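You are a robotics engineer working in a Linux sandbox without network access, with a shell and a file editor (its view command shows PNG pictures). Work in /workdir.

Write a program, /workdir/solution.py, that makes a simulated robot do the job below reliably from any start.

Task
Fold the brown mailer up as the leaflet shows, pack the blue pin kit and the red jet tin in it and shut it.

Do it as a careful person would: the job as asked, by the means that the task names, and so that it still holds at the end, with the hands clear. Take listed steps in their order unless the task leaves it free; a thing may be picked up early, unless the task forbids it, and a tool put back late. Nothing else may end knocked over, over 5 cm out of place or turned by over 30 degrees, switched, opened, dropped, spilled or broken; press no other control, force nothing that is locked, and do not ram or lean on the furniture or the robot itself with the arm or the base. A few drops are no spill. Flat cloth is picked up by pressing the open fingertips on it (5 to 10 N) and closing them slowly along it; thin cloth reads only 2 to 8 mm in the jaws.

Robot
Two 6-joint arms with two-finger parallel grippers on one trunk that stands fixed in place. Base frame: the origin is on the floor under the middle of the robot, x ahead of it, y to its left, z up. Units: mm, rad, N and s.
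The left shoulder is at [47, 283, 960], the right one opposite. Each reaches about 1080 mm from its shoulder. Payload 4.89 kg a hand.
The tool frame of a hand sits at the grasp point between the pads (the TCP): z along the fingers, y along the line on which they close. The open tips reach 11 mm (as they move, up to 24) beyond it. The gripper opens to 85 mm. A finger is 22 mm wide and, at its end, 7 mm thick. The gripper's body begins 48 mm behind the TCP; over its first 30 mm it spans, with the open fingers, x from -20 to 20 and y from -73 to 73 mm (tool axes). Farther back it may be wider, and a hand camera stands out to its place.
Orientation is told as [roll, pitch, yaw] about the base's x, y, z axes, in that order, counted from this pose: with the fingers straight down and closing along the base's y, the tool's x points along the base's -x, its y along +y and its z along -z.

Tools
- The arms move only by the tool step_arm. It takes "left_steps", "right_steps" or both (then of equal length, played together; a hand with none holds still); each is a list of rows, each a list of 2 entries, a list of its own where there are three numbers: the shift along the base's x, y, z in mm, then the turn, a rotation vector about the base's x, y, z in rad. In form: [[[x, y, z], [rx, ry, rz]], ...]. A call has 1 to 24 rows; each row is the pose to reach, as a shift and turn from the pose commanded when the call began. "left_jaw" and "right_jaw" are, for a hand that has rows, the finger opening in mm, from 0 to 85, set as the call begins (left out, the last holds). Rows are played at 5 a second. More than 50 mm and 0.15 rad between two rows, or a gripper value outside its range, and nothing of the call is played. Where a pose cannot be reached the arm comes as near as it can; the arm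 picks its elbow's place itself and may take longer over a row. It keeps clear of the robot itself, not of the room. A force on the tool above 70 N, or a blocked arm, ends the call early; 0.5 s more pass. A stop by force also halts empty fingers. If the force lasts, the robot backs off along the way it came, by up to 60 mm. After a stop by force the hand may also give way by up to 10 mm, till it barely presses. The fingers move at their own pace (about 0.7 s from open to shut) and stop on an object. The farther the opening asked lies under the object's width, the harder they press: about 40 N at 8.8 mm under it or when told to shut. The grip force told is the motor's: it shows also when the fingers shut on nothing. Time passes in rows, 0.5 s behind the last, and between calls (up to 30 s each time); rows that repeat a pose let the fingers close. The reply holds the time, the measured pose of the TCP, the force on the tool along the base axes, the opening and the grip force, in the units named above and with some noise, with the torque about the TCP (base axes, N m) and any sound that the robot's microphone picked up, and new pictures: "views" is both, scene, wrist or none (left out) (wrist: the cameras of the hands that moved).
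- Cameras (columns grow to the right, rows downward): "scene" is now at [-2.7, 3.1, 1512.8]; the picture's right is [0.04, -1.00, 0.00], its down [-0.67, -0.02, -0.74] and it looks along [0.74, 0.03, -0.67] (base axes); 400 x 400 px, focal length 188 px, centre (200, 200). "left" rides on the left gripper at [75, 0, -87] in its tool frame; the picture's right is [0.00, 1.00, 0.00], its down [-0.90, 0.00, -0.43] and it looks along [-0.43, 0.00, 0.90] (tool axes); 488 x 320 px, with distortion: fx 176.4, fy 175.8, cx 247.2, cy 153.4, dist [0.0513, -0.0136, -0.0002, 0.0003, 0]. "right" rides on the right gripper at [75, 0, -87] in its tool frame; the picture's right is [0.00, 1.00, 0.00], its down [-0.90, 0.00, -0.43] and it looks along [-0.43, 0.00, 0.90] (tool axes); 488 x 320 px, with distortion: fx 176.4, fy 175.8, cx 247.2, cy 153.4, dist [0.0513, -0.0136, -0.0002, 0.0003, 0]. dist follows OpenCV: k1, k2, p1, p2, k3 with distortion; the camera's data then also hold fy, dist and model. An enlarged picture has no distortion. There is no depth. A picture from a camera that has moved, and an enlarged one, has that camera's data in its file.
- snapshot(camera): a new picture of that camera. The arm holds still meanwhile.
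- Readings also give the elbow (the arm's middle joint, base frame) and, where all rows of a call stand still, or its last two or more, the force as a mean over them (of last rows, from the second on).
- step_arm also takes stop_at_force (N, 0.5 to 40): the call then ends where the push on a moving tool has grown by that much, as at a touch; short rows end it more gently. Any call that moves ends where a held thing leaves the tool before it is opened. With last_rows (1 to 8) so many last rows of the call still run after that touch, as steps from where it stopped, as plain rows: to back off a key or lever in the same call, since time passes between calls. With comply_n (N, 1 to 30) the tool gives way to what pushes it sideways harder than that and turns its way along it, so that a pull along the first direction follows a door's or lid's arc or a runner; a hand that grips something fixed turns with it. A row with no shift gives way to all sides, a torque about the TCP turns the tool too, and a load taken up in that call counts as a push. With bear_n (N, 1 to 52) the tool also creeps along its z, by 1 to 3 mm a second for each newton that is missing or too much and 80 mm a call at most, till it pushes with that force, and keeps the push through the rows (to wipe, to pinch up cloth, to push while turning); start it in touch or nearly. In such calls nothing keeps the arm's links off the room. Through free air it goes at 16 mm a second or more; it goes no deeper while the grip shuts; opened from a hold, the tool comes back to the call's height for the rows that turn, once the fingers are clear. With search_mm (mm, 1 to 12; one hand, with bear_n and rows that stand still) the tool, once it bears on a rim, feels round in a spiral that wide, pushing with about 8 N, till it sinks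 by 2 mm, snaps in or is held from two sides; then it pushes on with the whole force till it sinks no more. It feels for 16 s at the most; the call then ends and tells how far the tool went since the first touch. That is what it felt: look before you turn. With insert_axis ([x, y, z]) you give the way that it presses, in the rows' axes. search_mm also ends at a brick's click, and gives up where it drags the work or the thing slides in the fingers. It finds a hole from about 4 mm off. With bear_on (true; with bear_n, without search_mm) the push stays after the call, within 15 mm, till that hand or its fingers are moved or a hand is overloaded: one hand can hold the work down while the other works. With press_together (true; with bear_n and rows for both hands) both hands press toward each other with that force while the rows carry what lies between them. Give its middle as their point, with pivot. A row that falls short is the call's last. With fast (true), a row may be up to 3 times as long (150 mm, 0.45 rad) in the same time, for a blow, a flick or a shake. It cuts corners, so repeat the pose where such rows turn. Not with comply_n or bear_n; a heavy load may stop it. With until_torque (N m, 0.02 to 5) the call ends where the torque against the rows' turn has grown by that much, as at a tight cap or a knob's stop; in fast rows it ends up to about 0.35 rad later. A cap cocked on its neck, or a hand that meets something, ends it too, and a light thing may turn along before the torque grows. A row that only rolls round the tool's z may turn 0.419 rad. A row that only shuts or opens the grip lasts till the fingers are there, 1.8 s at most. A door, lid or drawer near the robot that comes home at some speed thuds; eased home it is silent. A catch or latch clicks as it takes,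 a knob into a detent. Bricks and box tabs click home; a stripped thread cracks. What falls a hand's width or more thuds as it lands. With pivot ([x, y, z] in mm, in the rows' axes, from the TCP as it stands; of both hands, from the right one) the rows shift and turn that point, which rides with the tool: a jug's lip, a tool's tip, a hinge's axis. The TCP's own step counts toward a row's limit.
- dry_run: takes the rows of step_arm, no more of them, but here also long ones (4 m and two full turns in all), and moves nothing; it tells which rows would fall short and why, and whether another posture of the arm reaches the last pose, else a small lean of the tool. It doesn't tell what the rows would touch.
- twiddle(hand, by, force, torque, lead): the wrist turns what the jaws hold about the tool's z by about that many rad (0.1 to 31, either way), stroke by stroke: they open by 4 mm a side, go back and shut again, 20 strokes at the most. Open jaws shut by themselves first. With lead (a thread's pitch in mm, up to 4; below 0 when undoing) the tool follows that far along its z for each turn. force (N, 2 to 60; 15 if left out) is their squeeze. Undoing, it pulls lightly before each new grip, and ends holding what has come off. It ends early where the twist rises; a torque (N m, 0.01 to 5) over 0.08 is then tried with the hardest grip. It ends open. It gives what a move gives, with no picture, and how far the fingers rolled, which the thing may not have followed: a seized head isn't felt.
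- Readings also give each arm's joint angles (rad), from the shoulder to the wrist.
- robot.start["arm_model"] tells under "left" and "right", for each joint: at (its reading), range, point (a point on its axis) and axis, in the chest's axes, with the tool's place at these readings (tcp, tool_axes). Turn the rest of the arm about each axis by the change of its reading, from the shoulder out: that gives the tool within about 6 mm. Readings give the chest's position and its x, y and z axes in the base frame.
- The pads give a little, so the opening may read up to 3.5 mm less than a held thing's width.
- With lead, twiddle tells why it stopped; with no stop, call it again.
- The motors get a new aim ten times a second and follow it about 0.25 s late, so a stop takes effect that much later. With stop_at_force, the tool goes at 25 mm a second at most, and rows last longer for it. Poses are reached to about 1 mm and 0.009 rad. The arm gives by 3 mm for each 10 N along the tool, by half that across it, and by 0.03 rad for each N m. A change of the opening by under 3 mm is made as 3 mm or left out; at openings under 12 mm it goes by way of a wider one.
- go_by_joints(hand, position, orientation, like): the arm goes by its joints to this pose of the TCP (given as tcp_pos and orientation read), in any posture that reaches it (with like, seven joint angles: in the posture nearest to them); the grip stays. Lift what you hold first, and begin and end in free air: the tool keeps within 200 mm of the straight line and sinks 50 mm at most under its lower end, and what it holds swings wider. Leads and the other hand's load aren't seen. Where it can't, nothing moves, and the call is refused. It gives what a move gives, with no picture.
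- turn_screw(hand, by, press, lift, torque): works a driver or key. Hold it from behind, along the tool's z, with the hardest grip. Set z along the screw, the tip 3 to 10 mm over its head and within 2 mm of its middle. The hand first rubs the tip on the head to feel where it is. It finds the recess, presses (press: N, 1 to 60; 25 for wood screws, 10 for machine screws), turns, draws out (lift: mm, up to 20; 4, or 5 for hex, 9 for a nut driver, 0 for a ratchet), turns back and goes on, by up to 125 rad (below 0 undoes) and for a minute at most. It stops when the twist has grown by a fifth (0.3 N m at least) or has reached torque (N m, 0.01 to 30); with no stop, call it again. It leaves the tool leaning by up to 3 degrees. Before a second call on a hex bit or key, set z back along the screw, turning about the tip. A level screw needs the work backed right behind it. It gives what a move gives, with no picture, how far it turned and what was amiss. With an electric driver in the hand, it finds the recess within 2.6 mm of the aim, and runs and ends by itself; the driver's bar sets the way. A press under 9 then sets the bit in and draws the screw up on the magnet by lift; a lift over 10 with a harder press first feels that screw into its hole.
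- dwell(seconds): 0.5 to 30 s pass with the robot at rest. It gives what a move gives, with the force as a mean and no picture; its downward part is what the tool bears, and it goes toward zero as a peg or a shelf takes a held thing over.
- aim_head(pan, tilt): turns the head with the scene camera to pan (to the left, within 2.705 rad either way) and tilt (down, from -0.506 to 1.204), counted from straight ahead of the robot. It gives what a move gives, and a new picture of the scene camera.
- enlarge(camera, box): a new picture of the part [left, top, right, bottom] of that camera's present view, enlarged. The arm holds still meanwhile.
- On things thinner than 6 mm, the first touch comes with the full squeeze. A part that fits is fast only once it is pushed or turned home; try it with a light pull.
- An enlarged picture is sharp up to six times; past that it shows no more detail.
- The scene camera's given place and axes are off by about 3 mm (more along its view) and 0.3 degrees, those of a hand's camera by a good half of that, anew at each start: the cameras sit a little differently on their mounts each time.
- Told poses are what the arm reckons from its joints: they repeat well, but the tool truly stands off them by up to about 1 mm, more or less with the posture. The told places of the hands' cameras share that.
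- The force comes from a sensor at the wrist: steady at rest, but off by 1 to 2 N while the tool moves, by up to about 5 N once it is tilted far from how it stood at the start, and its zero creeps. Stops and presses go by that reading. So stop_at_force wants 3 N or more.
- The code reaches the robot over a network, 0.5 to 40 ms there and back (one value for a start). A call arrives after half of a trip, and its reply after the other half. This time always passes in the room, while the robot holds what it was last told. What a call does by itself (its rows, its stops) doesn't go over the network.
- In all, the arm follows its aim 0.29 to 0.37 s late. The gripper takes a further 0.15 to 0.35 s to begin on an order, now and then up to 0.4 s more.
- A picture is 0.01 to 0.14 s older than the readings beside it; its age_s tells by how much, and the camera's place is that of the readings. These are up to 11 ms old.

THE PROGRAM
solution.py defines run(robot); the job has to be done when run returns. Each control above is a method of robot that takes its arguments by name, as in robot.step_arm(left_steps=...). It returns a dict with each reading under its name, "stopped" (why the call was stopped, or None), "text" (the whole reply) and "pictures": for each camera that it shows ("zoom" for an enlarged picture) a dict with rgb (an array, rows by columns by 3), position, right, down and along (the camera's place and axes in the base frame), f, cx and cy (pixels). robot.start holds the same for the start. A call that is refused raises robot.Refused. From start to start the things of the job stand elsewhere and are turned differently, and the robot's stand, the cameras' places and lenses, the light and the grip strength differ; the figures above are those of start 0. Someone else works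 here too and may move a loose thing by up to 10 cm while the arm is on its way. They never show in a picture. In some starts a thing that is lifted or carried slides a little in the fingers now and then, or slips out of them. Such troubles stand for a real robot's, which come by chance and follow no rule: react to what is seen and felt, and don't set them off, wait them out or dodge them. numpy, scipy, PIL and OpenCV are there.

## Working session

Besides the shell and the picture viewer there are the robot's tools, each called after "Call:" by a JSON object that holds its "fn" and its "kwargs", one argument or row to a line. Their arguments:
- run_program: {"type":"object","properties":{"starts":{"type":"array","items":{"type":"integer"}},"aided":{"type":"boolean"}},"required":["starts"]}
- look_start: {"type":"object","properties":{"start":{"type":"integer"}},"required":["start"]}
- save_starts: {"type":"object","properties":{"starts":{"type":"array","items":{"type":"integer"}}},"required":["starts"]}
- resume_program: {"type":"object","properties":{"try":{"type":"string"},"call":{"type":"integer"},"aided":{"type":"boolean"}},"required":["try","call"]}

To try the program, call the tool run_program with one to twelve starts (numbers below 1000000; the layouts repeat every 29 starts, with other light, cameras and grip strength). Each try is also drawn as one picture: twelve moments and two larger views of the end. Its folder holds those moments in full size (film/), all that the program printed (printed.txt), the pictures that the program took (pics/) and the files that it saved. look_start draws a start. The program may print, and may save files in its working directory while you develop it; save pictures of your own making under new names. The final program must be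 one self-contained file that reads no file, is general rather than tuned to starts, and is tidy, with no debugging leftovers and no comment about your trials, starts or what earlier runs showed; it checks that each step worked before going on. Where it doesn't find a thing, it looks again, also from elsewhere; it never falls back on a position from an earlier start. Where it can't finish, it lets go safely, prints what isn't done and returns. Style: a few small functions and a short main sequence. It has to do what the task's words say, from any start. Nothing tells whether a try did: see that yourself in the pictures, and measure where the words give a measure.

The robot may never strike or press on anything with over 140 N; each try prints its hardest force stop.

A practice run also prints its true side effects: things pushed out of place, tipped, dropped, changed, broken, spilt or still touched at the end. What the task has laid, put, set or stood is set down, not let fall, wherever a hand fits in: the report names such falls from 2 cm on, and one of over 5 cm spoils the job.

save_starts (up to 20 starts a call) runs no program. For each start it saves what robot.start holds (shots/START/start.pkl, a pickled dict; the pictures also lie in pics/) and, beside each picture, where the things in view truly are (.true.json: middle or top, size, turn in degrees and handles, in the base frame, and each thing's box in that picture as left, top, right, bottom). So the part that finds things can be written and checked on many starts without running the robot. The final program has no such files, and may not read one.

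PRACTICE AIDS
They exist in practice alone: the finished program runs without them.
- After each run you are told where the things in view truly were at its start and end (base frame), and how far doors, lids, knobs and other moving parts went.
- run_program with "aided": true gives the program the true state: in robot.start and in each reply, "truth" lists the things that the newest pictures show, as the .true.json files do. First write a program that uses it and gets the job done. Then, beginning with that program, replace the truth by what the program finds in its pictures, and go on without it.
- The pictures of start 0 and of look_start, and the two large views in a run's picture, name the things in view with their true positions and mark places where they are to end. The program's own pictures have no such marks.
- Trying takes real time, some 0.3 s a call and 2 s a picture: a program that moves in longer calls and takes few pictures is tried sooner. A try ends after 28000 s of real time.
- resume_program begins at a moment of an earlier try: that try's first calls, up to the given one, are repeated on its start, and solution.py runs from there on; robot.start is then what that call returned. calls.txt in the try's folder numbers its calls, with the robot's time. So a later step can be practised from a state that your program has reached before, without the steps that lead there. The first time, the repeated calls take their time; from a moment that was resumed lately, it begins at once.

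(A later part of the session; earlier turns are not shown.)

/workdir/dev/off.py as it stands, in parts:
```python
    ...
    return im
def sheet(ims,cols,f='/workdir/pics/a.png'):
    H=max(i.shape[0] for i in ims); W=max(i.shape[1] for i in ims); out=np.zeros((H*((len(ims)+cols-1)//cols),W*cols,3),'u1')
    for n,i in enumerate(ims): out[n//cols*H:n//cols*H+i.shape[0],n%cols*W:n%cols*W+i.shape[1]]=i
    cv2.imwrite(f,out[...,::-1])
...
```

Call:
{"fn": "run_program", "kwargs": {
  "starts": [291,293,294,296,299,302,304,306,309,311,314,316]
}}

```text
start 291: the program ran to its end; ended at 725 s after 335 calls; force stops 0; side effects: none; picture: runs/047_start291/film.png
truly, at the start (base frame, mm): brown mailer middle [690.0, 134.0, 741.0], turned -68.0 degrees; blue pin kit middle [723.0, 493.0, 749.0], turned 49.0 degrees; brown mailer inside top [694.0, 136.0, 743.0], turned -68.0 degrees; red jet tin middle [665.0, -147.0, 749.0], turned -102.0 degrees; brown mailer left inner wall middle [616.0, 319.0, 741.0], turned to 0.0 degrees (shut 90.0, open 0.0); brown mailer left wall top middle [629.0, 287.0, 741.0], turned to 0.0 degrees (shut 90.0, open 0.0); brown mailer right front ear middle [654.0, -10.0, 741.0], turned to -0.0 degrees (shut 90.0, open 0.0); brown mailer left outer wall middle [642.0, 255.0, 741.0], turned to -0.0 degrees (shut 90.0, open 0.0); brown mailer left front ear middle [565.0, 213.0, 741.0], turned to -0.0 degrees (shut 90.0, open 0.0); brown mailer left back ear middle [726.0, 278.0, 741.0], turned to 0.0 degrees (shut 90.0, open 0.0); brown mailer right inner wall middle [764.0, -51.0, 741.0], turned to 0.0 degrees (shut 90.0, open 0.0); brown mailer right wall top middle [752.0, -19.0, 741.0], turned to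 0.0 degrees (shut 90.0, open 0.0); brown mailer right outer wall middle [739.0, 13.0, 741.0], turned to -0.0 degrees (shut 90.0, open 0.0); brown mailer front wall middle [609.0, 101.0, 741.0], turned to 0.0 degrees (shut 90.0, open 0.0); brown mailer left lid wing middle [812.0, 301.0, 741.0], turned to 0.0 degrees (shut 90.0, open 0.0)
truly, at the end (base frame, mm): brown mailer right wall top middle [624.0, -99.0, 805.0], turned to 84.8 degrees (shut 90.0, open 0.0); brown mailer left wall top middle [624.0, 92.0, 805.0], turned to 84.1 degrees (shut 90.0, open 0.0); brown mailer right outer wall middle [624.0, -102.0, 773.0], turned to 89.6 degrees (shut 90.0, open 0.0); brown mailer left outer wall middle [624.0, 95.0, 773.0], turned to 89.6 degrees (shut 90.0, open 0.0); brown mailer right inner wall middle [624.0, -95.0, 774.0], turned to 94.6 degrees (shut 90.0, open 0.0); brown mailer left lid wing middle [625.0, 83.0, 779.0], turned to 90.7 degrees (shut 90.0, open 0.0); brown mailer left inner wall middle [624.0, 88.0, 774.0], turned to 95.2 degrees (shut 90.0, open 0.0); brown mailer lid middle [624.0, -4.0, 802.0], turned to 91.0 degrees (shut 90.0, open 0.0); brown mailer tuck flap middle [570.0, -3.0, 772.0], turned to 88.6 degrees (shut 90.0, open 0.0); brown mailer front wall middle [567.0, -3.0, 773.0], turned to 89.2 degrees (shut 90.0, open 0.0)
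truly, parts that move: brown mailer left inner wall turns from 90 (shut) to 0 (open) degrees: 0 at the start, 0 to 107.1 on the way, 95.2 at the end; brown mailer left wall top turns from 90 (shut) to 0 (open) degrees: 0 at the start, 0 to 98.2 on the way, 84.1 at the end; brown mailer right front ear turns from 90 (shut) to 0 (open) degrees: -0 at the start, -0 to 152.1 on the way, 89.5 at the end; brown mailer left outer wall turns from 90 (shut) to 0 (open) degrees: -0 at the start, -0 to 90.4 on the way, 89.6 at the end; brown mailer left front ear turns from 90 (shut) to 0 (open) degrees: -0 at the start, -1.5 to 149.5 on the way, 89.5 at the end; brown mailer left back ear turns from 90 (shut) to 0 (open) degrees: 0 at the start, -14.4 to 151.4 on the way, 89.5 at the end; brown mailer right inner wall turns from 90 (shut) to 0 (open) degrees: 0 at the start, -0.1 to 109.9 on the way, 94.6 at the end; brown mailer right wall top turns from 90 (shut) to 0 (open) degrees: 0 at the start, -0.1 to 97.4 on the way, 84.8 at the end
The mailer is folded, packed and shut.

start 293: the program ran to its end; ended at 730 s after 353 calls; force stops 0; side effects: none; picture: runs/047_start293/film.png
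truly, at the start (base frame, mm): brown mailer middle [780.0, 62.0, 741.0], turned -68.0 degrees; blue pin kit middle [821.0, 338.0, 749.0], turned -55.0 degrees; brown mailer inside top [783.0, 64.0, 743.0], turned -68.0 degrees; red jet tin middle [669.0, -334.0, 749.0], turned 74.0 degrees; brown mailer left inner wall middle [706.0, 247.0, 741.0], turned to 0.0 degrees (shut 90.0, open 0.0); brown mailer left wall top middle [718.0, 215.0, 741.0], turned to 0.0 degrees (shut 90.0, open 0.0); brown mailer left front ear middle [655.0, 141.0, 741.0], turned to -0.0 degrees (shut 90.0, open 0.0); brown mailer left outer wall middle [731.0, 183.0, 741.0], turned to -0.0 degrees (shut 90.0, open 0.0); brown mailer left back ear middle [815.0, 206.0, 741.0], turned to 0.0 degrees (shut 90.0, open 0.0); brown mailer front wall middle [698.0, 29.0, 741.0], turned to 0.0 degrees (shut 90.0, open 0.0); brown mailer right front ear middle [744.0, -81.0, 741.0], turned to -0.0 degrees (shut 90.0, open 0.0); brown mailer left lid wing middle [901.0, 229.0, 741.0], turned to 0.0 degrees (shut 90.0, open 0.0); brown mailer back wall middle [861.0, 95.0, 741.0], turned to -0.0 degrees (shut 90.0, open 0.0)
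truly, at the end (base frame, mm): brown mailer middle [672.0, -4.0, 741.0], turned -90.0 degrees; brown mailer right wall top middle [672.0, -99.0, 805.0], turned to 81.3 degrees (shut 90.0, open 0.0); brown mailer left wall top middle [672.0, 92.0, 805.0], turned to 82.6 degrees (shut 90.0, open 0.0); brown mailer right outer wall middle [672.0, -102.0, 773.0], turned to 89.6 degrees (shut 90.0, open 0.0); brown mailer left outer wall middle [672.0, 95.0, 773.0], turned to 89.6 degrees (shut 90.0, open 0.0); brown mailer right inner wall middle [672.0, -95.0, 775.0], turned to 98.0 degrees (shut 90.0, open 0.0); brown mailer left lid wing middle [673.0, 83.0, 779.0], turned to 92.0 degrees (shut 90.0, open 0.0); brown mailer left inner wall middle [672.0, 88.0, 774.0], turned to 96.6 degrees (shut 90.0, open 0.0); brown mailer lid middle [672.0, -4.0, 802.0], turned to 91.2 degrees (shut 90.0, open 0.0); brown mailer back wall middle [728.0, -4.0, 773.0], turned to 91.2 degrees (shut 90.0, open 0.0); brown mailer tuck flap middle [618.0, -3.0, 772.0], turned to 88.4 degrees (shut 90.0, open 0.0); brown mailer front wall middle [615.0, -3.0, 773.0], turned to 89.2 degrees (shut 90.0, open 0.0)
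truly, parts that move: brown mailer left inner wall turns from 90 (shut) to 0 (open) degrees: 0 at the start, 0 to 109.1 on the way, 96.6 at the end; brown mailer left wall top turns from 90 (shut) to 0 (open) degrees: 0 at the start, 0 to 98.1 on the way, 82.6 at the end; brown mailer left front ear turns from 90 (shut) to 0 (open) degrees: -0 at the start, -1.5 to 149.4 on the way, 89.5 at the end; brown mailer left outer wall turns from 90 (shut) to 0 (open) degrees: -0 at the start, -0 to 90.4 on the way, 89.6 at the end; brown mailer left back ear turns from 90 (shut) to 0 (open) degrees: 0 at the start, -15.9 to 151.3 on the way, 89.5 at the end; brown mailer front wall turns from 90 (shut) to 0 (open) degrees: 0 at the start, 0 to 132.6 on the way, 89.2 at the end; brown mailer right front ear turns from 90 (shut) to 0 (open) degrees: -0 at the start, -0 to 153.7 on the way, 89.5 at the end; brown mailer left lid wing turns from 90 (shut) to 0 (open) degrees: 0 at the start, -1.5 to 158.8 on the way, 92 at the end
The mailer is folded, packed and shut.

start 294: the program ran to its end; ended at 737 s after 353 calls; force stops 0; side effects: none; picture: runs/047_start294/film.png
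truly, at the start (base frame, mm): brown mailer middle [754.0, 87.0, 741.0], turned -131.0 degrees; blue pin kit middle [723.0, 360.0, 749.0], turned -162.0 degrees; brown mailer inside top [757.0, 84.0, 743.0], turned -131.0 degrees; red jet tin middle [829.0, -352.0, 749.0], turned 71.0 degrees; brown mailer front wall middle [688.0, 145.0, 741.0], turned to 0.0 degrees (shut 90.0, open 0.0); brown mailer left front ear middle [769.0, 234.0, 741.0], turned to -0.0 degrees (shut 90.0, open 0.0); brown mailer right inner wall middle [622.0, -62.0, 741.0], turned to 0.0 degrees (shut 90.0, open 0.0); brown mailer right front ear middle [610.0, 54.0, 741.0], turned to -0.0 degrees (shut 90.0, open 0.0); brown mailer right wall top middle [645.0, -37.0, 741.0], turned to 0.0 degrees (shut 90.0, open 0.0); brown mailer right outer wall middle [668.0, -11.0, 741.0], turned to -0.0 degrees (shut 90.0, open 0.0); brown mailer left outer wall middle [840.0, 184.0, 741.0], turned to -0.0 degrees (shut 90.0, open 0.0); brown mailer right back ear middle [739.0, -60.0, 741.0], turned to 0.0 degrees (shut 90.0, open 0.0); brown mailer left wall top middle [863.0, 210.0, 741.0], turned to 0.0 degrees (shut 90.0, open 0.0); brown mailer left inner wall middle [886.0, 236.0, 741.0], turned to 0.0 degrees (shut 90.0, open 0.0); brown mailer right lid wing middle [812.0, -112.0, 741.0], turned to 0.0 degrees (shut 90.0, open 0.0)
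truly, at the end (base frame, mm): brown mailer right wall top middle [672.0, -96.0, 805.0], turned to 84.1 degrees (shut 90.0, open 0.0); brown mailer left wall top middle [674.0, 95.0, 805.0], turned to 88.4 degrees (shut 90.0, open 0.0); brown mailer right outer wall middle [672.0, -99.0, 773.0], turned to 89.6 degrees (shut 90.0, open 0.0); brown mailer left outer wall middle [674.0, 98.0, 773.0], turned to 89.6 degrees (shut 90.0, open 0.0); brown mailer left lid wing middle [675.0, 86.0, 779.0], turned to 92.6 degrees (shut 90.0, open 0.0); brown mailer right inner wall middle [672.0, -92.0, 774.0], turned to 95.2 degrees (shut 90.0, open 0.0); brown mailer left inner wall middle [674.0, 91.0, 774.0], turned to 90.9 degrees (shut 90.0, open 0.0); brown mailer lid middle [674.0, 0.0, 802.0], turned to 91.3 degrees (shut 90.0, open 0.0); brown mailer back wall middle [729.0, -1.0, 773.0], turned to 91.1 degrees (shut 90.0, open 0.0); brown mailer tuck flap middle [619.0, 0.0, 772.0], turned to 88.3 degrees (shut 90.0, open 0.0); brown mailer front wall middle [616.0, 0.0, 773.0], turned to 89.3 degrees (shut 90.0, open 0.0)
truly, parts that move: brown mailer front wall turns from 90 (shut) to 0 (open) degrees: 0 at the start, 0 to 132.1 on the way, 89.3 at the end; brown mailer left front ear turns from 90 (shut) to 0 (open) degrees: -0 at the start, -1.4 to 148.9 on the way, 89.5 at the end; brown mailer right inner wall turns from 90 (shut) to 0 (open) degrees: 0 at the start, -0.1 to 106.8 on the way, 95.2 at the end; brown mailer right front ear turns from 90 (shut) to 0 (open) degrees: -0 at the start, -0 to 149.9 on the way, 89.5 at the end; brown mailer right wall top turns from 90 (shut) to 0 (open) degrees: 0 at the start, -0.1 to 95.4 on the way, 84.1 at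 the end; brown mailer right outer wall turns from 90 (shut) to 0 (open) degrees: -0 at the start, -0 to 90.4 on the way, 89.6 at the end; brown mailer left outer wall turns from 90 (shut) to 0 (open) degrees: -0 at the start, -0 to 90.4 on the way, 89.6 at the end; brown mailer right back ear turns from 90 (shut) to 0 (open) degrees: 0 at the start, -24 to 151.9 on the way, 89.5 at the end
pack: the fingers missed the jet tin
The mailer is folded, packed and shut.

start 296: the program ran to its end; ended at 734 s after 336 calls; force stops 0; side effects: none; picture: runs/047_start296/film.png
truly, at the start (base frame, mm): brown mailer middle [736.0, 34.0, 741.0], turned -128.0 degrees; blue pin kit middle [858.0, 373.0, 749.0], turned -168.0 degrees; brown mailer inside top [739.0, 32.0, 743.0], turned -128.0 degrees; red jet tin middle [700.0, -278.0, 749.0], turned 102.0 degrees; brown mailer right inner wall middle [612.0, -122.0, 741.0], turned to 0.0 degrees (shut 90.0, open 0.0); brown mailer right wall top middle [634.0, -95.0, 741.0], turned to 0.0 degrees (shut 90.0, open 0.0); brown mailer right outer wall middle [655.0, -68.0, 741.0], turned to -0.0 degrees (shut 90.0, open 0.0); brown mailer left front ear middle [743.0, 182.0, 741.0], turned to -0.0 degrees (shut 90.0, open 0.0); brown mailer right front ear middle [594.0, -6.0, 741.0], turned to -0.0 degrees (shut 90.0, open 0.0); brown mailer right back ear middle [729.0, -114.0, 741.0], turned to 0.0 degrees (shut 90.0, open 0.0); brown mailer front wall middle [667.0, 89.0, 741.0], turned to 0.0 degrees (shut 90.0, open 0.0); brown mailer left outer wall middle [817.0, 136.0, 741.0], turned to -0.0 degrees (shut 90.0, open 0.0); brown mailer left wall top middle [839.0, 163.0, 741.0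], turned to 0.0 degrees (shut 90.0, open 0.0); brown mailer left inner wall middle [860.0, 190.0, 741.0], turned to 0.0 degrees (shut 90.0, open 0.0); brown mailer right lid wing middle [804.0, -161.0, 741.0], turned to 0.0 degrees (shut 90.0, open 0.0)
truly, at the end (base frame, mm): brown mailer left wall top middle [671.0, 94.0, 805.0], turned to 87.9 degrees (shut 90.0, open 0.0); brown mailer right wall top middle [669.0, -96.0, 805.0], turned to 84.6 degrees (shut 90.0, open 0.0); brown mailer left outer wall middle [671.0, 97.0, 773.0], turned to 89.6 degrees (shut 90.0, open 0.0); brown mailer right outer wall middle [669.0, -100.0, 773.0], turned to 89.6 degrees (shut 90.0, open 0.0); brown mailer left lid wing middle [671.0, 85.0, 780.0], turned to 92.5 degrees (shut 90.0, open 0.0); brown mailer right lid wing middle [669.0, -88.0, 780.0], turned to 91.0 degrees (shut 90.0, open 0.0); brown mailer left inner wall middle [671.0, 90.0, 774.0], turned to 91.4 degrees (shut 90.0, open 0.0); brown mailer right inner wall middle [669.0, -92.0, 774.0], turned to 94.7 degrees (shut 90.0, open 0.0); brown mailer lid middle [670.0, -1.0, 803.0], turned to 90.3 degrees (shut 90.0, open 0.0); brown mailer back wall middle [726.0, -2.0, 773.0], turned to 91.2 degrees (shut 90.0, open 0.0); brown mailer tuck flap middle [616.0, 0.0, 773.0], turned to 89.3 degrees (shut 90.0, open 0.0); brown mailer front wall middle [613.0, 0.0, 773.0], turned to 89.2 degrees (shut 90.0, open 0.0)
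truly, parts that move: brown mailer right inner wall turns from 90 (shut) to 0 (open) degrees: 0 at the start, -0.1 to 100.2 on the way, 94.7 at the end; brown mailer right wall top turns from 90 (shut) to 0 (open) degrees: 0 at the start, -0.1 to 97.6 on the way, 84.6 at the end; brown mailer right outer wall turns from 90 (shut) to 0 (open) degrees: -0 at the start, -0 to 90.4 on the way, 89.6 at the end; brown mailer left front ear turns from 90 (shut) to 0 (open) degrees: -0 at the start, -1.5 to 152.4 on the way, 89.5 at the end; brown mailer right front ear turns from 90 (shut) to 0 (open) degrees: -0 at the start, -0 to 151.3 on the way, 89.5 at the end; brown mailer right back ear turns from 90 (shut) to 0 (open) degrees: 0 at the start, -24.3 to 151.8 on the way, 89.5 at the end; brown mailer front wall turns from 90 (shut) to 0 (open) degrees: 0 at the start, 0 to 131.8 on the way, 89.2 at the end; brown mailer left outer wall turns from 90 (shut) to 0 (open) degrees: -0 at the start, -0 to 90.4 on the way, 89.6 at the end
The mailer is folded, packed and shut.

start 299: the program ran to its end; ended at 720 s after 349 calls; force stops 0; side effects: none; picture: runs/047_start299/film.png
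truly, at the start (base frame, mm): brown mailer middle [786.0, -105.0, 741.0], turned 35.0 degrees; blue pin kit middle [706.0, 372.0, 749.0], turned -109.0 degrees; brown mailer inside top [784.0, -102.0, 743.0], turned 35.0 degrees; red jet tin middle [807.0, -410.0, 749.0], turned -154.0 degrees; brown mailer left inner wall middle [623.0, -220.0, 741.0], turned to 0.0 degrees (shut 90.0, open 0.0); brown mailer left front ear middle [738.0, -245.0, 741.0], turned to -0.0 degrees (shut 90.0, open 0.0); brown mailer left wall top middle [651.0, -200.0, 741.0], turned to 0.0 degrees (shut 90.0, open 0.0); brown mailer left outer wall middle [680.0, -180.0, 741.0], turned to -0.0 degrees (shut 90.0, open 0.0); brown mailer tuck flap middle [638.0, 105.0, 741.0], turned to -0.0 degrees (shut 90.0, open 0.0); brown mailer left back ear middle [638.0, -104.0, 741.0], turned to 0.0 degrees (shut 90.0, open 0.0); brown mailer left lid wing middle [595.0, -26.0, 741.0], turned to 0.0 degrees (shut 90.0, open 0.0); brown mailer front wall middle [836.0, -177.0, 741.0], turned to 0.0 degrees (shut 90.0, open 0.0); brown mailer lid middle [685.0, 37.0, 741.0], turned to -0.0 degrees (shut 90.0, open 0.0); brown mailer back wall middle [735.0, -33.0, 741.0], turned to -0.0 degrees (shut 90.0, open 0.0); brown mailer right lid wing middle [775.0, 101.0, 741.0], turned to 0.0 degrees (shut 90.0, open 0.0); brown mailer right front ear middle [934.0, -107.0, 741.0], turned to -0.0 degrees (shut 90.0, open 0.0)
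truly, at the end (base frame, mm): brown mailer right wall top middle [619.0, -97.0, 805.0], turned to 85.0 degrees (shut 90.0, open 0.0); brown mailer left wall top middle [621.0, 93.0, 805.0], turned to 84.9 degrees (shut 90.0, open 0.0); brown mailer right outer wall middle [619.0, -101.0, 773.0], turned to 89.6 degrees (shut 90.0, open 0.0); brown mailer left outer wall middle [621.0, 96.0, 773.0], turned to 89.6 degrees (shut 90.0, open 0.0); brown mailer right inner wall middle [619.0, -93.0, 774.0], turned to 94.3 degrees (shut 90.0, open 0.0); brown mailer left inner wall middle [621.0, 89.0, 774.0], turned to 94.4 degrees (shut 90.0, open 0.0); brown mailer lid middle [620.0, -2.0, 802.0], turned to 91.2 degrees (shut 90.0, open 0.0); brown mailer tuck flap middle [566.0, -1.0, 772.0], turned to 88.4 degrees (shut 90.0, open 0.0); brown mailer front wall middle [563.0, -1.0, 773.0], turned to 89.2 degrees (shut 90.0, open 0.0)
truly, parts that move: brown mailer left inner wall turns from 90 (shut) to 0 (open) degrees: 0 at the start, 0 to 103.9 on the way, 94.4 at the end; brown mailer left front ear turns from 90 (shut) to 0 (open) degrees: -0 at the start, -1.5 to 150.9 on the way, 89.5 at the end; brown mailer left wall top turns from 90 (shut) to 0 (open) degrees: 0 at the start, 0 to 98.1 on the way, 84.9 at the end; brown mailer left outer wall turns from 90 (shut) to 0 (open) degrees: -0 at the start, -0 to 90.4 on the way, 89.6 at the end; brown mailer tuck flap turns from 90 (shut) to 0 (open) degrees: -0 at the start, -0.4 to 109.9 on the way, 88.4 at the end; brown mailer left back ear turns from 90 (shut) to 0 (open) degrees: 0 at the start, -14.5 to 151.1 on the way, 89.5 at the end; brown mailer left lid wing turns from 90 (shut) to 0 (open) degrees: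 0 at the start, -1.5 to 157.4 on the way, 91.2 at the end; brown mailer front wall turns from 90 (shut) to 0 (open) degrees: 0 at the start, 0 to 131.8 on the way, 89.2 at the end
The mailer is folded, packed and shut.

start 302: the program ran to its end; ended at 693 s after 334 calls; force stops 0; side effects: none; picture: runs/047_start302/film.png
truly, at the start (base frame, mm): brown mailer middle [701.0, -48.0, 741.0], turned -80.0 degrees; blue pin kit middle [718.0, 384.0, 749.0], turned 70.0 degrees; brown mailer inside top [705.0, -47.0, 743.0], turned -80.0 degrees; red jet tin middle [703.0, -376.0, 749.0], turned -49.0 degrees; brown mailer right front ear middle [637.0, -181.0, 741.0], turned to -0.0 degrees (shut 90.0, open 0.0); brown mailer right inner wall middle [736.0, -244.0, 741.0], turned to 0.0 degrees (shut 90.0, open 0.0); brown mailer right wall top middle [730.0, -210.0, 741.0], turned to 0.0 degrees (shut 90.0, open 0.0); brown mailer right outer wall middle [724.0, -176.0, 741.0], turned to -0.0 degrees (shut 90.0, open 0.0); brown mailer front wall middle [615.0, -63.0, 741.0], turned to 0.0 degrees (shut 90.0, open 0.0); brown mailer left front ear middle [595.0, 55.0, 741.0], turned to -0.0 degrees (shut 90.0, open 0.0); brown mailer right back ear middle [807.0, -151.0, 741.0], turned to 0.0 degrees (shut 90.0, open 0.0); brown mailer left inner wall middle [667.0, 148.0, 741.0], turned to 0.0 degrees (shut 90.0, open 0.0); brown mailer left wall top middle [673.0, 114.0, 741.0], turned to 0.0 degrees (shut 90.0, open 0.0); brown mailer left outer wall middle [679.0, 80.0, 741.0], turned to -0.0 degrees (shut 90.0, open 0.0); brown mailer back wall middle [788.0, -33.0, 741.0], turned to -0.0 degrees (shut 90.0, open 0.0);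 brown mailer right lid wing middle [893.0, -126.0, 741.0], turned to 0.0 degrees (shut 90.0, open 0.0)
truly, at the end (base frame, mm): brown mailer left wall top middle [627.0, 94.0, 805.0], turned to 82.0 degrees (shut 90.0, open 0.0); brown mailer right wall top middle [624.0, -96.0, 805.0], turned to 83.8 degrees (shut 90.0, open 0.0); brown mailer left outer wall middle [627.0, 97.0, 773.0], turned to 89.6 degrees (shut 90.0, open 0.0); brown mailer right outer wall middle [624.0, -100.0, 773.0], turned to 89.6 degrees (shut 90.0, open 0.0); brown mailer left inner wall middle [627.0, 90.0, 774.0], turned to 97.3 degrees (shut 90.0, open 0.0); brown mailer right inner wall middle [624.0, -92.0, 774.0], turned to 95.5 degrees (shut 90.0, open 0.0); brown mailer lid middle [626.0, -1.0, 803.0], turned to 90.9 degrees (shut 90.0, open 0.0); brown mailer tuck flap middle [572.0, 0.0, 773.0], turned to 88.7 degrees (shut 90.0, open 0.0); brown mailer front wall middle [569.0, 0.0, 773.0], turned to 89.3 degrees (shut 90.0, open 0.0)
truly, parts that move: brown mailer right front ear turns from 90 (shut) to 0 (open) degrees: -0 at the start, -0.1 to 149.1 on the way, 89.5 at the end; brown mailer right inner wall turns from 90 (shut) to 0 (open) degrees: 0 at the start, -0.1 to 106.7 on the way, 95.5 at the end; brown mailer right wall top turns from 90 (shut) to 0 (open) degrees: 0 at the start, -0.1 to 90.7 on the way, 83.8 at the end; brown mailer right outer wall turns from 90 (shut) to 0 (open) degrees: -0 at the start, -0 to 90.4 on the way, 89.6 at the end; brown mailer front wall turns from 90 (shut) to 0 (open) degrees: 0 at the start, 0 to 133.3 on the way, 89.3 at the end; brown mailer left front ear turns from 90 (shut) to 0 (open) degrees: -0 at the start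, -1.5 to 149.4 on the way, 89.5 at the end; brown mailer right back ear turns from 90 (shut) to 0 (open) degrees: 0 at the start, -24.3 to 153.1 on the way, 89.5 at the end; brown mailer left inner wall turns from 90 (shut) to 0 (open) degrees: 0 at the start, 0 to 105.9 on the way, 97.3 at the end
pack: stopped in row 6 (left hand): the held thing left the tool; the commanded pose is now the measured one
The mailer is folded, packed and shut.

start 304: the program ran to its end; ended at 762 s after 365 calls; force stops 0; side effects: none; picture: runs/047_start304/film.png
truly, at the start (base frame, mm): brown mailer middle [758.0, -50.0, 741.0], turned 19.0 degrees; blue pin kit middle [865.0, 235.0, 749.0], turned 177.0 degrees; brown mailer inside top [756.0, -46.0, 743.0], turned 19.0 degrees; red jet tin middle [662.0, -319.0, 749.0], turned 126.0 degrees; brown mailer left front ear middle [672.0, -171.0, 741.0], turned to -0.0 degrees (shut 90.0, open 0.0); brown mailer tuck flap middle [675.0, 193.0, 741.0], turned to -0.0 degrees (shut 90.0, open 0.0); brown mailer left inner wall middle [569.0, -114.0, 741.0], turned to -0.0 degrees (shut 90.0, open 0.0); brown mailer left wall top middle [602.0, -103.0, 741.0], turned to -0.0 degrees (shut 90.0, open 0.0); brown mailer left outer wall middle [635.0, -92.0, 741.0], turned to -0.0 degrees (shut 90.0, open 0.0); brown mailer front wall middle [786.0, -133.0, 741.0], turned to 0.0 degrees (shut 90.0, open 0.0); brown mailer lid middle [701.0, 115.0, 741.0], turned to -0.0 degrees (shut 90.0, open 0.0); brown mailer left lid wing middle [597.0, 80.0, 741.0], turned to 0.0 degrees (shut 90.0, open 0.0); brown mailer left back ear middle [616.0, -7.0, 741.0], turned to 0.0 degrees (shut 90.0, open 0.0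); brown mailer right lid wing middle [806.0, 151.0, 741.0], turned to 0.0 degrees (shut 90.0, open 0.0); brown mailer back wall middle [729.0, 33.0, 741.0], turned to -0.0 degrees (shut 90.0, open 0.0); brown mailer right front ear middle [899.0, -93.0, 741.0], turned to -0.0 degrees (shut 90.0, open 0.0)
truly, at the end (base frame, mm): brown mailer left wall top middle [622.0, 96.0, 805.0], turned to 85.8 degrees (shut 90.0, open 0.0); brown mailer right wall top middle [619.0, -95.0, 805.0], turned to 88.2 degrees (shut 90.0, open 0.0); brown mailer left outer wall middle [622.0, 99.0, 773.0], turned to 89.6 degrees (shut 90.0, open 0.0); brown mailer right outer wall middle [619.0, -98.0, 773.0], turned to 89.6 degrees (shut 90.0, open 0.0); brown mailer left inner wall middle [622.0, 92.0, 774.0], turned to 93.5 degrees (shut 90.0, open 0.0); brown mailer right inner wall middle [619.0, -91.0, 774.0], turned to 91.2 degrees (shut 90.0, open 0.0); brown mailer lid middle [621.0, 0.0, 802.0], turned to 91.2 degrees (shut 90.0, open 0.0); brown mailer back wall middle [677.0, -1.0, 773.0], turned to 91.2 degrees (shut 90.0, open 0.0); brown mailer tuck flap middle [567.0, 1.0, 772.0], turned to 88.4 degrees (shut 90.0, open 0.0); brown mailer front wall middle [564.0, 1.0, 773.0], turned to 89.2 degrees (shut 90.0, open 0.0)
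truly, parts that move: brown mailer left front ear turns from 90 (shut) to 0 (open) degrees: -0 at the start, -1.4 to 150.7 on the way, 89.5 at the end; brown mailer tuck flap turns from 90 (shut) to 0 (open) degrees: -0 at the start, -0.4 to 109.3 on the way, 88.4 at the end; brown mailer left inner wall turns from 90 (shut) to 0 (open) degrees: -0 at the start, -0 to 101.8 on the way, 93.5 at the end; brown mailer left wall top turns from 90 (shut) to 0 (open) degrees: -0 at the start, -0 to 98.2 on the way, 85.8 at the end; brown mailer left outer wall turns from 90 (shut) to 0 (open) degrees: -0 at the start, -0 to 90.4 on the way, 89.6 at the end; brown mailer front wall turns from 90 (shut) to 0 (open) degrees: 0 at the start, 0 to 131.7 on the way, 89.2 at the end; brown mailer lid turns from 90 (shut) to 0 (open) degrees: -0 at the start, -55.2 to 91.2 on the way, 91.2 at the end; brown mailer left lid wing turns from 90 (shut) to 0 (open) degrees: 0 at the start, -1.6 to 159.6 on the way, 92.3 at the end
The mailer is folded, packed and shut.

start 306: the program ran to its end; ended at 740 s after 355 calls; force stops 0; side effects: none; picture: runs/047_start306/film.png
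truly, at the start (base frame, mm): brown mailer middle [732.0, 45.0, 741.0], turned -103.0 degrees; blue pin kit middle [656.0, 288.0, 749.0], turned 138.0 degrees; brown mailer inside top [735.0, 45.0, 743.0], turned -103.0 degrees; red jet tin middle [848.0, -227.0, 749.0], turned 153.0 degrees; brown mailer left front ear middle [673.0, 181.0, 741.0], turned to -0.0 degrees (shut 90.0, open 0.0); brown mailer right inner wall middle [688.0, -149.0, 741.0], turned to 0.0 degrees (shut 90.0, open 0.0); brown mailer left inner wall middle [775.0, 240.0, 741.0], turned to 0.0 degrees (shut 90.0, open 0.0); brown mailer left wall top middle [768.0, 206.0, 741.0], turned to 0.0 degrees (shut 90.0, open 0.0); brown mailer left outer wall middle [760.0, 172.0, 741.0], turned to -0.0 degrees (shut 90.0, open 0.0); brown mailer right wall top middle [695.0, -115.0, 741.0], turned to 0.0 degrees (shut 90.0, open 0.0); brown mailer front wall middle [646.0, 65.0, 741.0], turned to 0.0 degrees (shut 90.0, open 0.0); brown mailer right outer wall middle [703.0, -81.0, 741.0], turned to -0.0 degrees (shut 90.0, open 0.0); brown mailer right front ear middle [621.0, -53.0, 741.0], turned to -0.0 degrees (shut 90.0, open 0.0); brown mailer right back ear middle [790.0, -91.0, 741.0], turned to 0.0 degrees (shut 90.0, open 0.0); brown mailer left back ear middle [842.0, 144.0, 741.0], turned to 0.0 degrees (shut 90.0, open 0.0); brown mailer right lid wing middle [878.0, -100.0, 741.0], turned to 0.0 degrees (shut 90.0, open 0.0)
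truly, at the end (base frame, mm): brown mailer left wall top middle [620.0, 96.0, 805.0], turned to 87.3 degrees (shut 90.0, open 0.0); brown mailer right wall top middle [619.0, -95.0, 805.0], turned to 83.3 degrees (shut 90.0, open 0.0); brown mailer left outer wall middle [620.0, 99.0, 773.0], turned to 89.6 degrees (shut 90.0, open 0.0); brown mailer right outer wall middle [619.0, -98.0, 773.0], turned to 89.6 degrees (shut 90.0, open 0.0); brown mailer left inner wall middle [620.0, 92.0, 774.0], turned to 92.0 degrees (shut 90.0, open 0.0); brown mailer right inner wall middle [619.0, -91.0, 774.0], turned to 96.0 degrees (shut 90.0, open 0.0); brown mailer lid middle [620.0, 1.0, 802.0], turned to 91.3 degrees (shut 90.0, open 0.0); brown mailer back wall middle [675.0, 0.0, 773.0], turned to 91.1 degrees (shut 90.0, open 0.0); brown mailer front wall middle [563.0, 1.0, 773.0], turned to 89.3 degrees (shut 90.0, open 0.0)
truly, parts that move: brown mailer left front ear turns from 90 (shut) to 0 (open) degrees: -0 at the start, -1.4 to 154.3 on the way, 89.5 at the end; brown mailer right inner wall turns from 90 (shut) to 0 (open) degrees: 0 at the start, 0 to 106.5 on the way, 96 at the end; brown mailer left inner wall turns from 90 (shut) to 0 (open) degrees: 0 at the start, 0 to 101 on the way, 92 at the end; brown mailer left wall top turns from 90 (shut) to 0 (open) degrees: 0 at the start, 0 to 99.5 on the way, 87.3 at the end; brown mailer left outer wall turns from 90 (shut) to 0 (open) degrees: -0 at the start, -0 to 90.4 on the way, 89.6 at the end; brown mailer right wall top turns from 90 (shut) to 0 (open) degrees: 0 at the start, 0 to 96.5 on the way, 83.3 at the end; brown mailer front wall turns from 90 (shut) to 0 (open) degrees: 0 at the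 start, 0 to 132.1 on the way, 89.3 at the end; brown mailer right outer wall turns from 90 (shut) to 0 (open) degrees: -0 at the start, -0 to 90.4 on the way, 89.6 at the end
The mailer is folded, packed and shut.

start 309: the program ran to its end; ended at 760 s after 365 calls; force stops 0; side effects: none; picture: runs/047_start309/film.png
truly, at the start (base frame, mm): brown mailer middle [796.0, 4.0, 741.0], turned 173.0 degrees; blue pin kit middle [754.0, 302.0, 749.0], turned 115.0 degrees; brown mailer inside top [795.0, 1.0, 743.0], turned 173.0 degrees; red jet tin middle [881.0, -303.0, 749.0], turned -122.0 degrees; brown mailer tuck flap middle [762.0, -251.0, 741.0], turned to -0.0 degrees (shut 90.0, open 0.0); brown mailer right lid wing middle [664.0, -154.0, 741.0], turned to 0.0 degrees (shut 90.0, open 0.0); brown mailer right front ear middle [688.0, 106.0, 741.0], turned to -0.0 degrees (shut 90.0, open 0.0); brown mailer lid middle [773.0, -169.0, 741.0], turned to -0.0 degrees (shut 90.0, open 0.0); brown mailer front wall middle [807.0, 91.0, 741.0], turned to 0.0 degrees (shut 90.0, open 0.0); brown mailer right wall top middle [632.0, 26.0, 741.0], turned to -0.0 degrees (shut 90.0, open 0.0); brown mailer right outer wall middle [667.0, 21.0, 741.0], turned to -0.0 degrees (shut 90.0, open 0.0); brown mailer right inner wall middle [598.0, 30.0, 741.0], turned to -0.0 degrees (shut 90.0, open 0.0); brown mailer right back ear middle [666.0, -66.0, 741.0], turned to 0.0 degrees (shut 90.0, open 0.0); brown mailer left lid wing middle [882.0, -183.0, 741.0], turned to 0.0 degrees (shut 90.0, open 0.0); brown mailer back wall middle [784.0, -83.0, 741.0], turned to -0.0 degrees (shut 90.0, open 0.0); brown mailer left front ear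 middle [926.0, 75.0, 741.0], turned to -0.0 degrees (shut 90.0, open 0.0)
truly, at the end (base frame, mm): brown mailer left wall top middle [671.0, 96.0, 805.0], turned to 81.0 degrees (shut 90.0, open 0.0); brown mailer right wall top middle [669.0, -94.0, 805.0], turned to 82.8 degrees (shut 90.0, open 0.0); brown mailer left outer wall middle [671.0, 99.0, 773.0], turned to 89.6 degrees (shut 90.0, open 0.0); brown mailer right outer wall middle [669.0, -98.0, 773.0], turned to 89.6 degrees (shut 90.0, open 0.0); brown mailer left inner wall middle [671.0, 92.0, 775.0], turned to 98.2 degrees (shut 90.0, open 0.0); brown mailer right inner wall middle [669.0, -91.0, 774.0], turned to 96.5 degrees (shut 90.0, open 0.0); brown mailer lid middle [670.0, 1.0, 802.0], turned to 91.2 degrees (shut 90.0, open 0.0); brown mailer tuck flap middle [616.0, 1.0, 772.0], turned to 88.4 degrees (shut 90.0, open 0.0); brown mailer front wall middle [613.0, 1.0, 773.0], turned to 89.2 degrees (shut 90.0, open 0.0)
truly, parts that move: brown mailer tuck flap turns from 90 (shut) to 0 (open) degrees: -0 at the start, -0.4 to 108.9 on the way, 88.4 at the end; brown mailer right lid wing turns from 90 (shut) to 0 (open) degrees: 0 at the start, 0 to 155.3 on the way, 89.9 at the end; brown mailer right front ear turns from 90 (shut) to 0 (open) degrees: -0 at the start, -0 to 150.3 on the way, 89.5 at the end; brown mailer lid turns from 90 (shut) to 0 (open) degrees: -0 at the start, -53.9 to 91.2 on the way, 91.2 at the end; brown mailer front wall turns from 90 (shut) to 0 (open) degrees: 0 at the start, 0 to 130.7 on the way, 89.2 at the end; brown mailer right wall top turns from 90 (shut) to 0 (open) degrees: -0 at the start, -0.1 to 97 on the way, 82.8 at the end; brown mailer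 right outer wall turns from 90 (shut) to 0 (open) degrees: -0 at the start, -0 to 90.4 on the way, 89.6 at the end; brown mailer right inner wall turns from 90 (shut) to 0 (open) degrees: -0 at the start, -0.1 to 108 on the way, 96.5 at the end
The mailer is folded, packed and shut.

start 311: the program ran to its end; ended at 750 s after 369 calls; force stops 0; side effects: none; picture: runs/047_start311/film.png
truly, at the start (base frame, mm): brown mailer middle [738.0, 70.0, 741.0], turned -75.0 degrees; blue pin kit middle [788.0, 338.0, 749.0], turned 59.0 degrees; brown mailer inside top [742.0, 71.0, 743.0], turned -75.0 degrees; red jet tin middle [699.0, -361.0, 749.0], turned 165.0 degrees; brown mailer left front ear middle [624.0, 164.0, 741.0], turned to -0.0 degrees (shut 90.0, open 0.0); brown mailer left inner wall middle [687.0, 262.0, 741.0], turned to 0.0 degrees (shut 90.0, open 0.0); brown mailer left wall top middle [696.0, 229.0, 741.0], turned to 0.0 degrees (shut 90.0, open 0.0); brown mailer left outer wall middle [705.0, 195.0, 741.0], turned to -0.0 degrees (shut 90.0, open 0.0); brown mailer front wall middle [653.0, 47.0, 741.0], turned to 0.0 degrees (shut 90.0, open 0.0); brown mailer right front ear middle [684.0, -68.0, 741.0], turned to -0.0 degrees (shut 90.0, open 0.0); brown mailer right inner wall middle [788.0, -123.0, 741.0], turned to 0.0 degrees (shut 90.0, open 0.0); brown mailer right wall top middle [780.0, -90.0, 741.0], turned to 0.0 degrees (shut 90.0, open 0.0); brown mailer left back ear middle [791.0, 208.0, 741.0], turned to 0.0 degrees (shut 90.0, open 0.0); brown mailer right outer wall middle [771.0, -56.0, 741.0], turned to -0.0 degrees (shut 90.0, open 0.0)
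truly, at the end (base frame, mm): brown mailer right wall top middle [667.0, -101.0, 805.0], turned to 81.0 degrees (shut 90.0, open 0.0); brown mailer left wall top middle [674.0, 89.0, 805.0], turned to 81.1 degrees (shut 90.0, open 0.0); brown mailer right outer wall middle [667.0, -105.0, 773.0], turned to 89.6 degrees (shut 90.0, open 0.0); brown mailer left outer wall middle [674.0, 92.0, 773.0], turned to 89.6 degrees (shut 90.0, open 0.0); brown mailer right inner wall middle [667.0, -98.0, 775.0], turned to 98.3 degrees (shut 90.0, open 0.0); brown mailer left inner wall middle [674.0, 85.0, 775.0], turned to 98.2 degrees (shut 90.0, open 0.0); brown mailer lid middle [671.0, -6.0, 802.0], turned to 91.1 degrees (shut 90.0, open 0.0); brown mailer back wall middle [726.0, -8.0, 773.0], turned to 91.2 degrees (shut 90.0, open 0.0); brown mailer tuck flap middle [617.0, -4.0, 772.0], turned to 88.5 degrees (shut 90.0, open 0.0); brown mailer front wall middle [614.0, -4.0, 773.0], turned to 89.2 degrees (shut 90.0, open 0.0)
truly, parts that move: brown mailer left front ear turns from 90 (shut) to 0 (open) degrees: -0 at the start, -1.5 to 150.5 on the way, 89.5 at the end; brown mailer left inner wall turns from 90 (shut) to 0 (open) degrees: 0 at the start, 0 to 103 on the way, 98.2 at the end; brown mailer left wall top turns from 90 (shut) to 0 (open) degrees: 0 at the start, 0 to 98 on the way, 81.1 at the end; brown mailer left outer wall turns from 90 (shut) to 0 (open) degrees: -0 at the start, -0 to 90.4 on the way, 89.6 at the end; brown mailer front wall turns from 90 (shut) to 0 (open) degrees: 0 at the start, 0 to 132.2 on the way, 89.2 at the end; brown mailer right front ear turns from 90 (shut) to 0 (open) degrees: -0 at the start, -0 to 152.8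 on the way, 89.5 at the end; brown mailer right inner wall turns from 90 (shut) to 0 (open) degrees: 0 at the start, -0.1 to 107.6 on the way, 98.3 at the end; brown mailer right wall top turns from 90 (shut) to 0 (open) degrees: 0 at the start, -0.1 to 93.2 on the way, 81 at the end
pack: the fingers missed the jet tin
The mailer is folded, packed and shut.

start 314: the program ran to its end; ended at 707 s after 335 calls; force stops 0; side effects: none; picture: runs/047_start314/film.png
truly, at the start (base frame, mm): brown mailer middle [728.0, 46.0, 741.0], turned -73.0 degrees; blue pin kit middle [858.0, 341.0, 749.0], turned -101.0 degrees; brown mailer inside top [732.0, 47.0, 743.0], turned -73.0 degrees; red jet tin middle [646.0, -351.0, 749.0], turned -44.0 degrees; brown mailer left inner wall middle [669.0, 236.0, 741.0], turned to 0.0 degrees (shut 90.0, open 0.0); brown mailer right front ear middle [681.0, -95.0, 741.0], turned to -0.0 degrees (shut 90.0, open 0.0); brown mailer left wall top middle [679.0, 203.0, 741.0], turned to 0.0 degrees (shut 90.0, open 0.0); brown mailer left outer wall middle [689.0, 170.0, 741.0], turned to -0.0 degrees (shut 90.0, open 0.0); brown mailer left front ear middle [610.0, 134.0, 741.0], turned to -0.0 degrees (shut 90.0, open 0.0); brown mailer right inner wall middle [788.0, -144.0, 741.0], turned to 0.0 degrees (shut 90.0, open 0.0); brown mailer right wall top middle [777.0, -112.0, 741.0], turned to 0.0 degrees (shut 90.0, open 0.0); brown mailer left back ear middle [775.0, 186.0, 741.0], turned to 0.0 degrees (shut 90.0, open 0.0); brown mailer right outer wall middle [767.0, -78.0, 741.0], turned to -0.0 degrees (shut 90.0, open 0.0); brown mailer front wall middle [644.0, 20.0, 741.0], turned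 to 0.0 degrees (shut 90.0, open 0.0); brown mailer left lid wing middle [862.0, 203.0, 741.0], turned to 0.0 degrees (shut 90.0, open 0.0)
truly, at the end (base frame, mm): brown mailer left wall top middle [628.0, 94.0, 805.0], turned to 87.0 degrees (shut 90.0, open 0.0); brown mailer right wall top middle [625.0, -97.0, 805.0], turned to 81.5 degrees (shut 90.0, open 0.0); brown mailer left outer wall middle [628.0, 97.0, 773.0], turned to 89.6 degrees (shut 90.0, open 0.0); brown mailer right outer wall middle [625.0, -100.0, 773.0], turned to 89.6 degrees (shut 90.0, open 0.0); brown mailer left inner wall middle [628.0, 90.0, 774.0], turned to 92.4 degrees (shut 90.0, open 0.0); brown mailer right inner wall middle [625.0, -93.0, 775.0], turned to 97.8 degrees (shut 90.0, open 0.0); brown mailer lid middle [627.0, -2.0, 802.0], turned to 91.2 degrees (shut 90.0, open 0.0); brown mailer back wall middle [682.0, -2.0, 773.0], turned to 91.2 degrees (shut 90.0, open 0.0); brown mailer tuck flap middle [573.0, -1.0, 772.0], turned to 88.4 degrees (shut 90.0, open 0.0); brown mailer front wall middle [570.0, -1.0, 773.0], turned to 89.2 degrees (shut 90.0, open 0.0)
truly, parts that move: brown mailer left inner wall turns from 90 (shut) to 0 (open) degrees: 0 at the start, 0 to 100.7 on the way, 92.4 at the end; brown mailer right front ear turns from 90 (shut) to 0 (open) degrees: -0 at the start, -0 to 151.9 on the way, 89.5 at the end; brown mailer left wall top turns from 90 (shut) to 0 (open) degrees: 0 at the start, 0 to 98.1 on the way, 87 at the end; brown mailer left outer wall turns from 90 (shut) to 0 (open) degrees: -0 at the start, -0 to 90.4 on the way, 89.6 at the end; brown mailer left front ear turns from 90 (shut) to 0 (open) degrees: -0 at the start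, -1.5 to 148.8 on the way, 89.5 at the end; brown mailer right inner wall turns from 90 (shut) to 0 (open) degrees: 0 at the start, 0 to 107.1 on the way, 97.8 at the end; brown mailer right wall top turns from 90 (shut) to 0 (open) degrees: 0 at the start, -0.1 to 90.7 on the way, 81.5 at the end; brown mailer left back ear turns from 90 (shut) to 0 (open) degrees: 0 at the start, -14.4 to 153.9 on the way, 89.5 at the end
The mailer is folded, packed and shut.

start 316: the program ran to its end; ended at 710 s after 336 calls; force stops 0; side effects: none; picture: runs/047_start316/film.png
truly, at the start (base frame, mm): brown mailer middle [716.0, -44.0, 741.0], turned -19.0 degrees; blue pin kit middle [807.0, 321.0, 749.0], turned -157.0 degrees; brown mailer inside top [718.0, -40.0, 743.0], turned -19.0 degrees; red jet tin middle [749.0, -369.0, 749.0], turned -165.0 degrees; brown mailer left lid wing middle [670.0, 158.0, 741.0], turned to 0.0 degrees (shut 90.0, open 0.0); brown mailer left back ear middle [632.0, 78.0, 741.0], turned to 0.0 degrees (shut 90.0, open 0.0); brown mailer front wall middle [687.0, -126.0, 741.0], turned to 0.0 degrees (shut 90.0, open 0.0); brown mailer left inner wall middle [528.0, 22.0, 741.0], turned to -0.0 degrees (shut 90.0, open 0.0); brown mailer left front ear middle [574.0, -86.0, 741.0], turned to -0.0 degrees (shut 90.0, open 0.0); brown mailer left wall top middle [561.0, 11.0, 741.0], turned to -0.0 degrees (shut 90.0, open 0.0); brown mailer left outer wall middle [594.0, -1.0, 741.0], turned to -0.0 degrees (shut 90.0, open 0.0); brown mailer right front ear middle [801.0, -165.0, 741.0], turned to -0.0 degrees (shut 90.0, open 0.0); brown mailer lid middle [774.0, 121.0, 741.0], turned to -0.0 degrees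 (shut 90.0, open 0.0); brown mailer back wall middle [745.0, 40.0, 741.0], turned to -0.0 degrees (shut 90.0, open 0.0); brown mailer tuck flap middle [801.0, 199.0, 741.0], turned to -0.0 degrees (shut 90.0, open 0.0); brown mailer right outer wall middle [839.0, -87.0, 741.0], turned to -0.0 degrees (shut 90.0, open 0.0)
truly, at the end (base frame, mm): brown mailer right wall top middle [623.0, -97.0, 805.0], turned to 84.8 degrees (shut 90.0, open 0.0); brown mailer left wall top middle [622.0, 93.0, 805.0], turned to 85.5 degrees (shut 90.0, open 0.0); brown mailer right outer wall middle [623.0, -101.0, 773.0], turned to 89.6 degrees (shut 90.0, open 0.0); brown mailer left outer wall middle [622.0, 96.0, 773.0], turned to 89.6 degrees (shut 90.0, open 0.0); brown mailer right inner wall middle [623.0, -94.0, 774.0], turned to 94.5 degrees (shut 90.0, open 0.0); brown mailer left inner wall middle [622.0, 89.0, 774.0], turned to 93.8 degrees (shut 90.0, open 0.0); brown mailer lid middle [623.0, -2.0, 802.0], turned to 91.2 degrees (shut 90.0, open 0.0); brown mailer tuck flap middle [569.0, -2.0, 772.0], turned to 88.3 degrees (shut 90.0, open 0.0); brown mailer front wall middle [566.0, -2.0, 773.0], turned to 89.2 degrees (shut 90.0, open 0.0)
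truly, parts that move: brown mailer left lid wing turns from 90 (shut) to 0 (open) degrees: 0 at the start, -1.5 to 157.9 on the way, 91.4 at the end; brown mailer left back ear turns from 90 (shut) to 0 (open) degrees: 0 at the start, -14.4 to 153.5 on the way, 89.5 at the end; brown mailer front wall turns from 90 (shut) to 0 (open) degrees: 0 at the start, 0 to 132.4 on the way, 89.2 at the end; brown mailer left inner wall turns from 90 (shut) to 0 (open) degrees: -0 at the start, -0 to 107.3 on the way, 93.8 at the end; brown mailer left front ear turns from 90 (shut) to 0 (open) degrees: -0 at the start, -1.2 to 151.9 on the way, 89.5 at the end; brown mailer left wall top turns from 90 (shut) to 0 (open) degrees: -0 at the start, -0 to 98.2 on the way, 85.5 at the end; brown mailer left outer wall turns from 90 (shut) to 0 (open) degrees: -0 at the start, -0 to 90.4 on the way, 89.6 at the end; brown mailer right front ear turns from 90 (shut) to 0 (open) degrees: -0 at the start, -0 to 151.7 on the way, 89.5 at the end
The mailer is folded, packed and shut.
```

```bash
cd /workdir && cp solution.py dev/final_047.py && python3 - <<'E'
import cv2,glob,numpy as np,json
rows=[]
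for run in sorted(glob.glob('runs/047_*')):
    zs=sorted(glob.glob(run+'/pics/*_zoom.png'))
    t=[]
    for f in (zs[-2],zs[-1]):
        im=cv2.imread(f); h=im.shape[0]
        im=im[int(h*.28):int(h*.9),int(h*.22):int(h*.78)] if f==zs[-2] else im[int(h*.2):int(h*.82),int(h*.22):int(h*.78)]
        im=cv2.resize(im,(224,248),interpolation=cv2.INTER_CUBIC); im=(255*(im/255.)**0.75).astype('u1'); t.append(im)
    im=np.hstack(t); cv2.putText(im,run[-3:],(4,18),0,.6,(0,255,255),2); rows.append(im)
cv2.imwrite('pics/a.png',np.vstack([np.hstack(rows[i:i+3]) for i in range(0,12,3)]))
E
```

```text
(no output)
```

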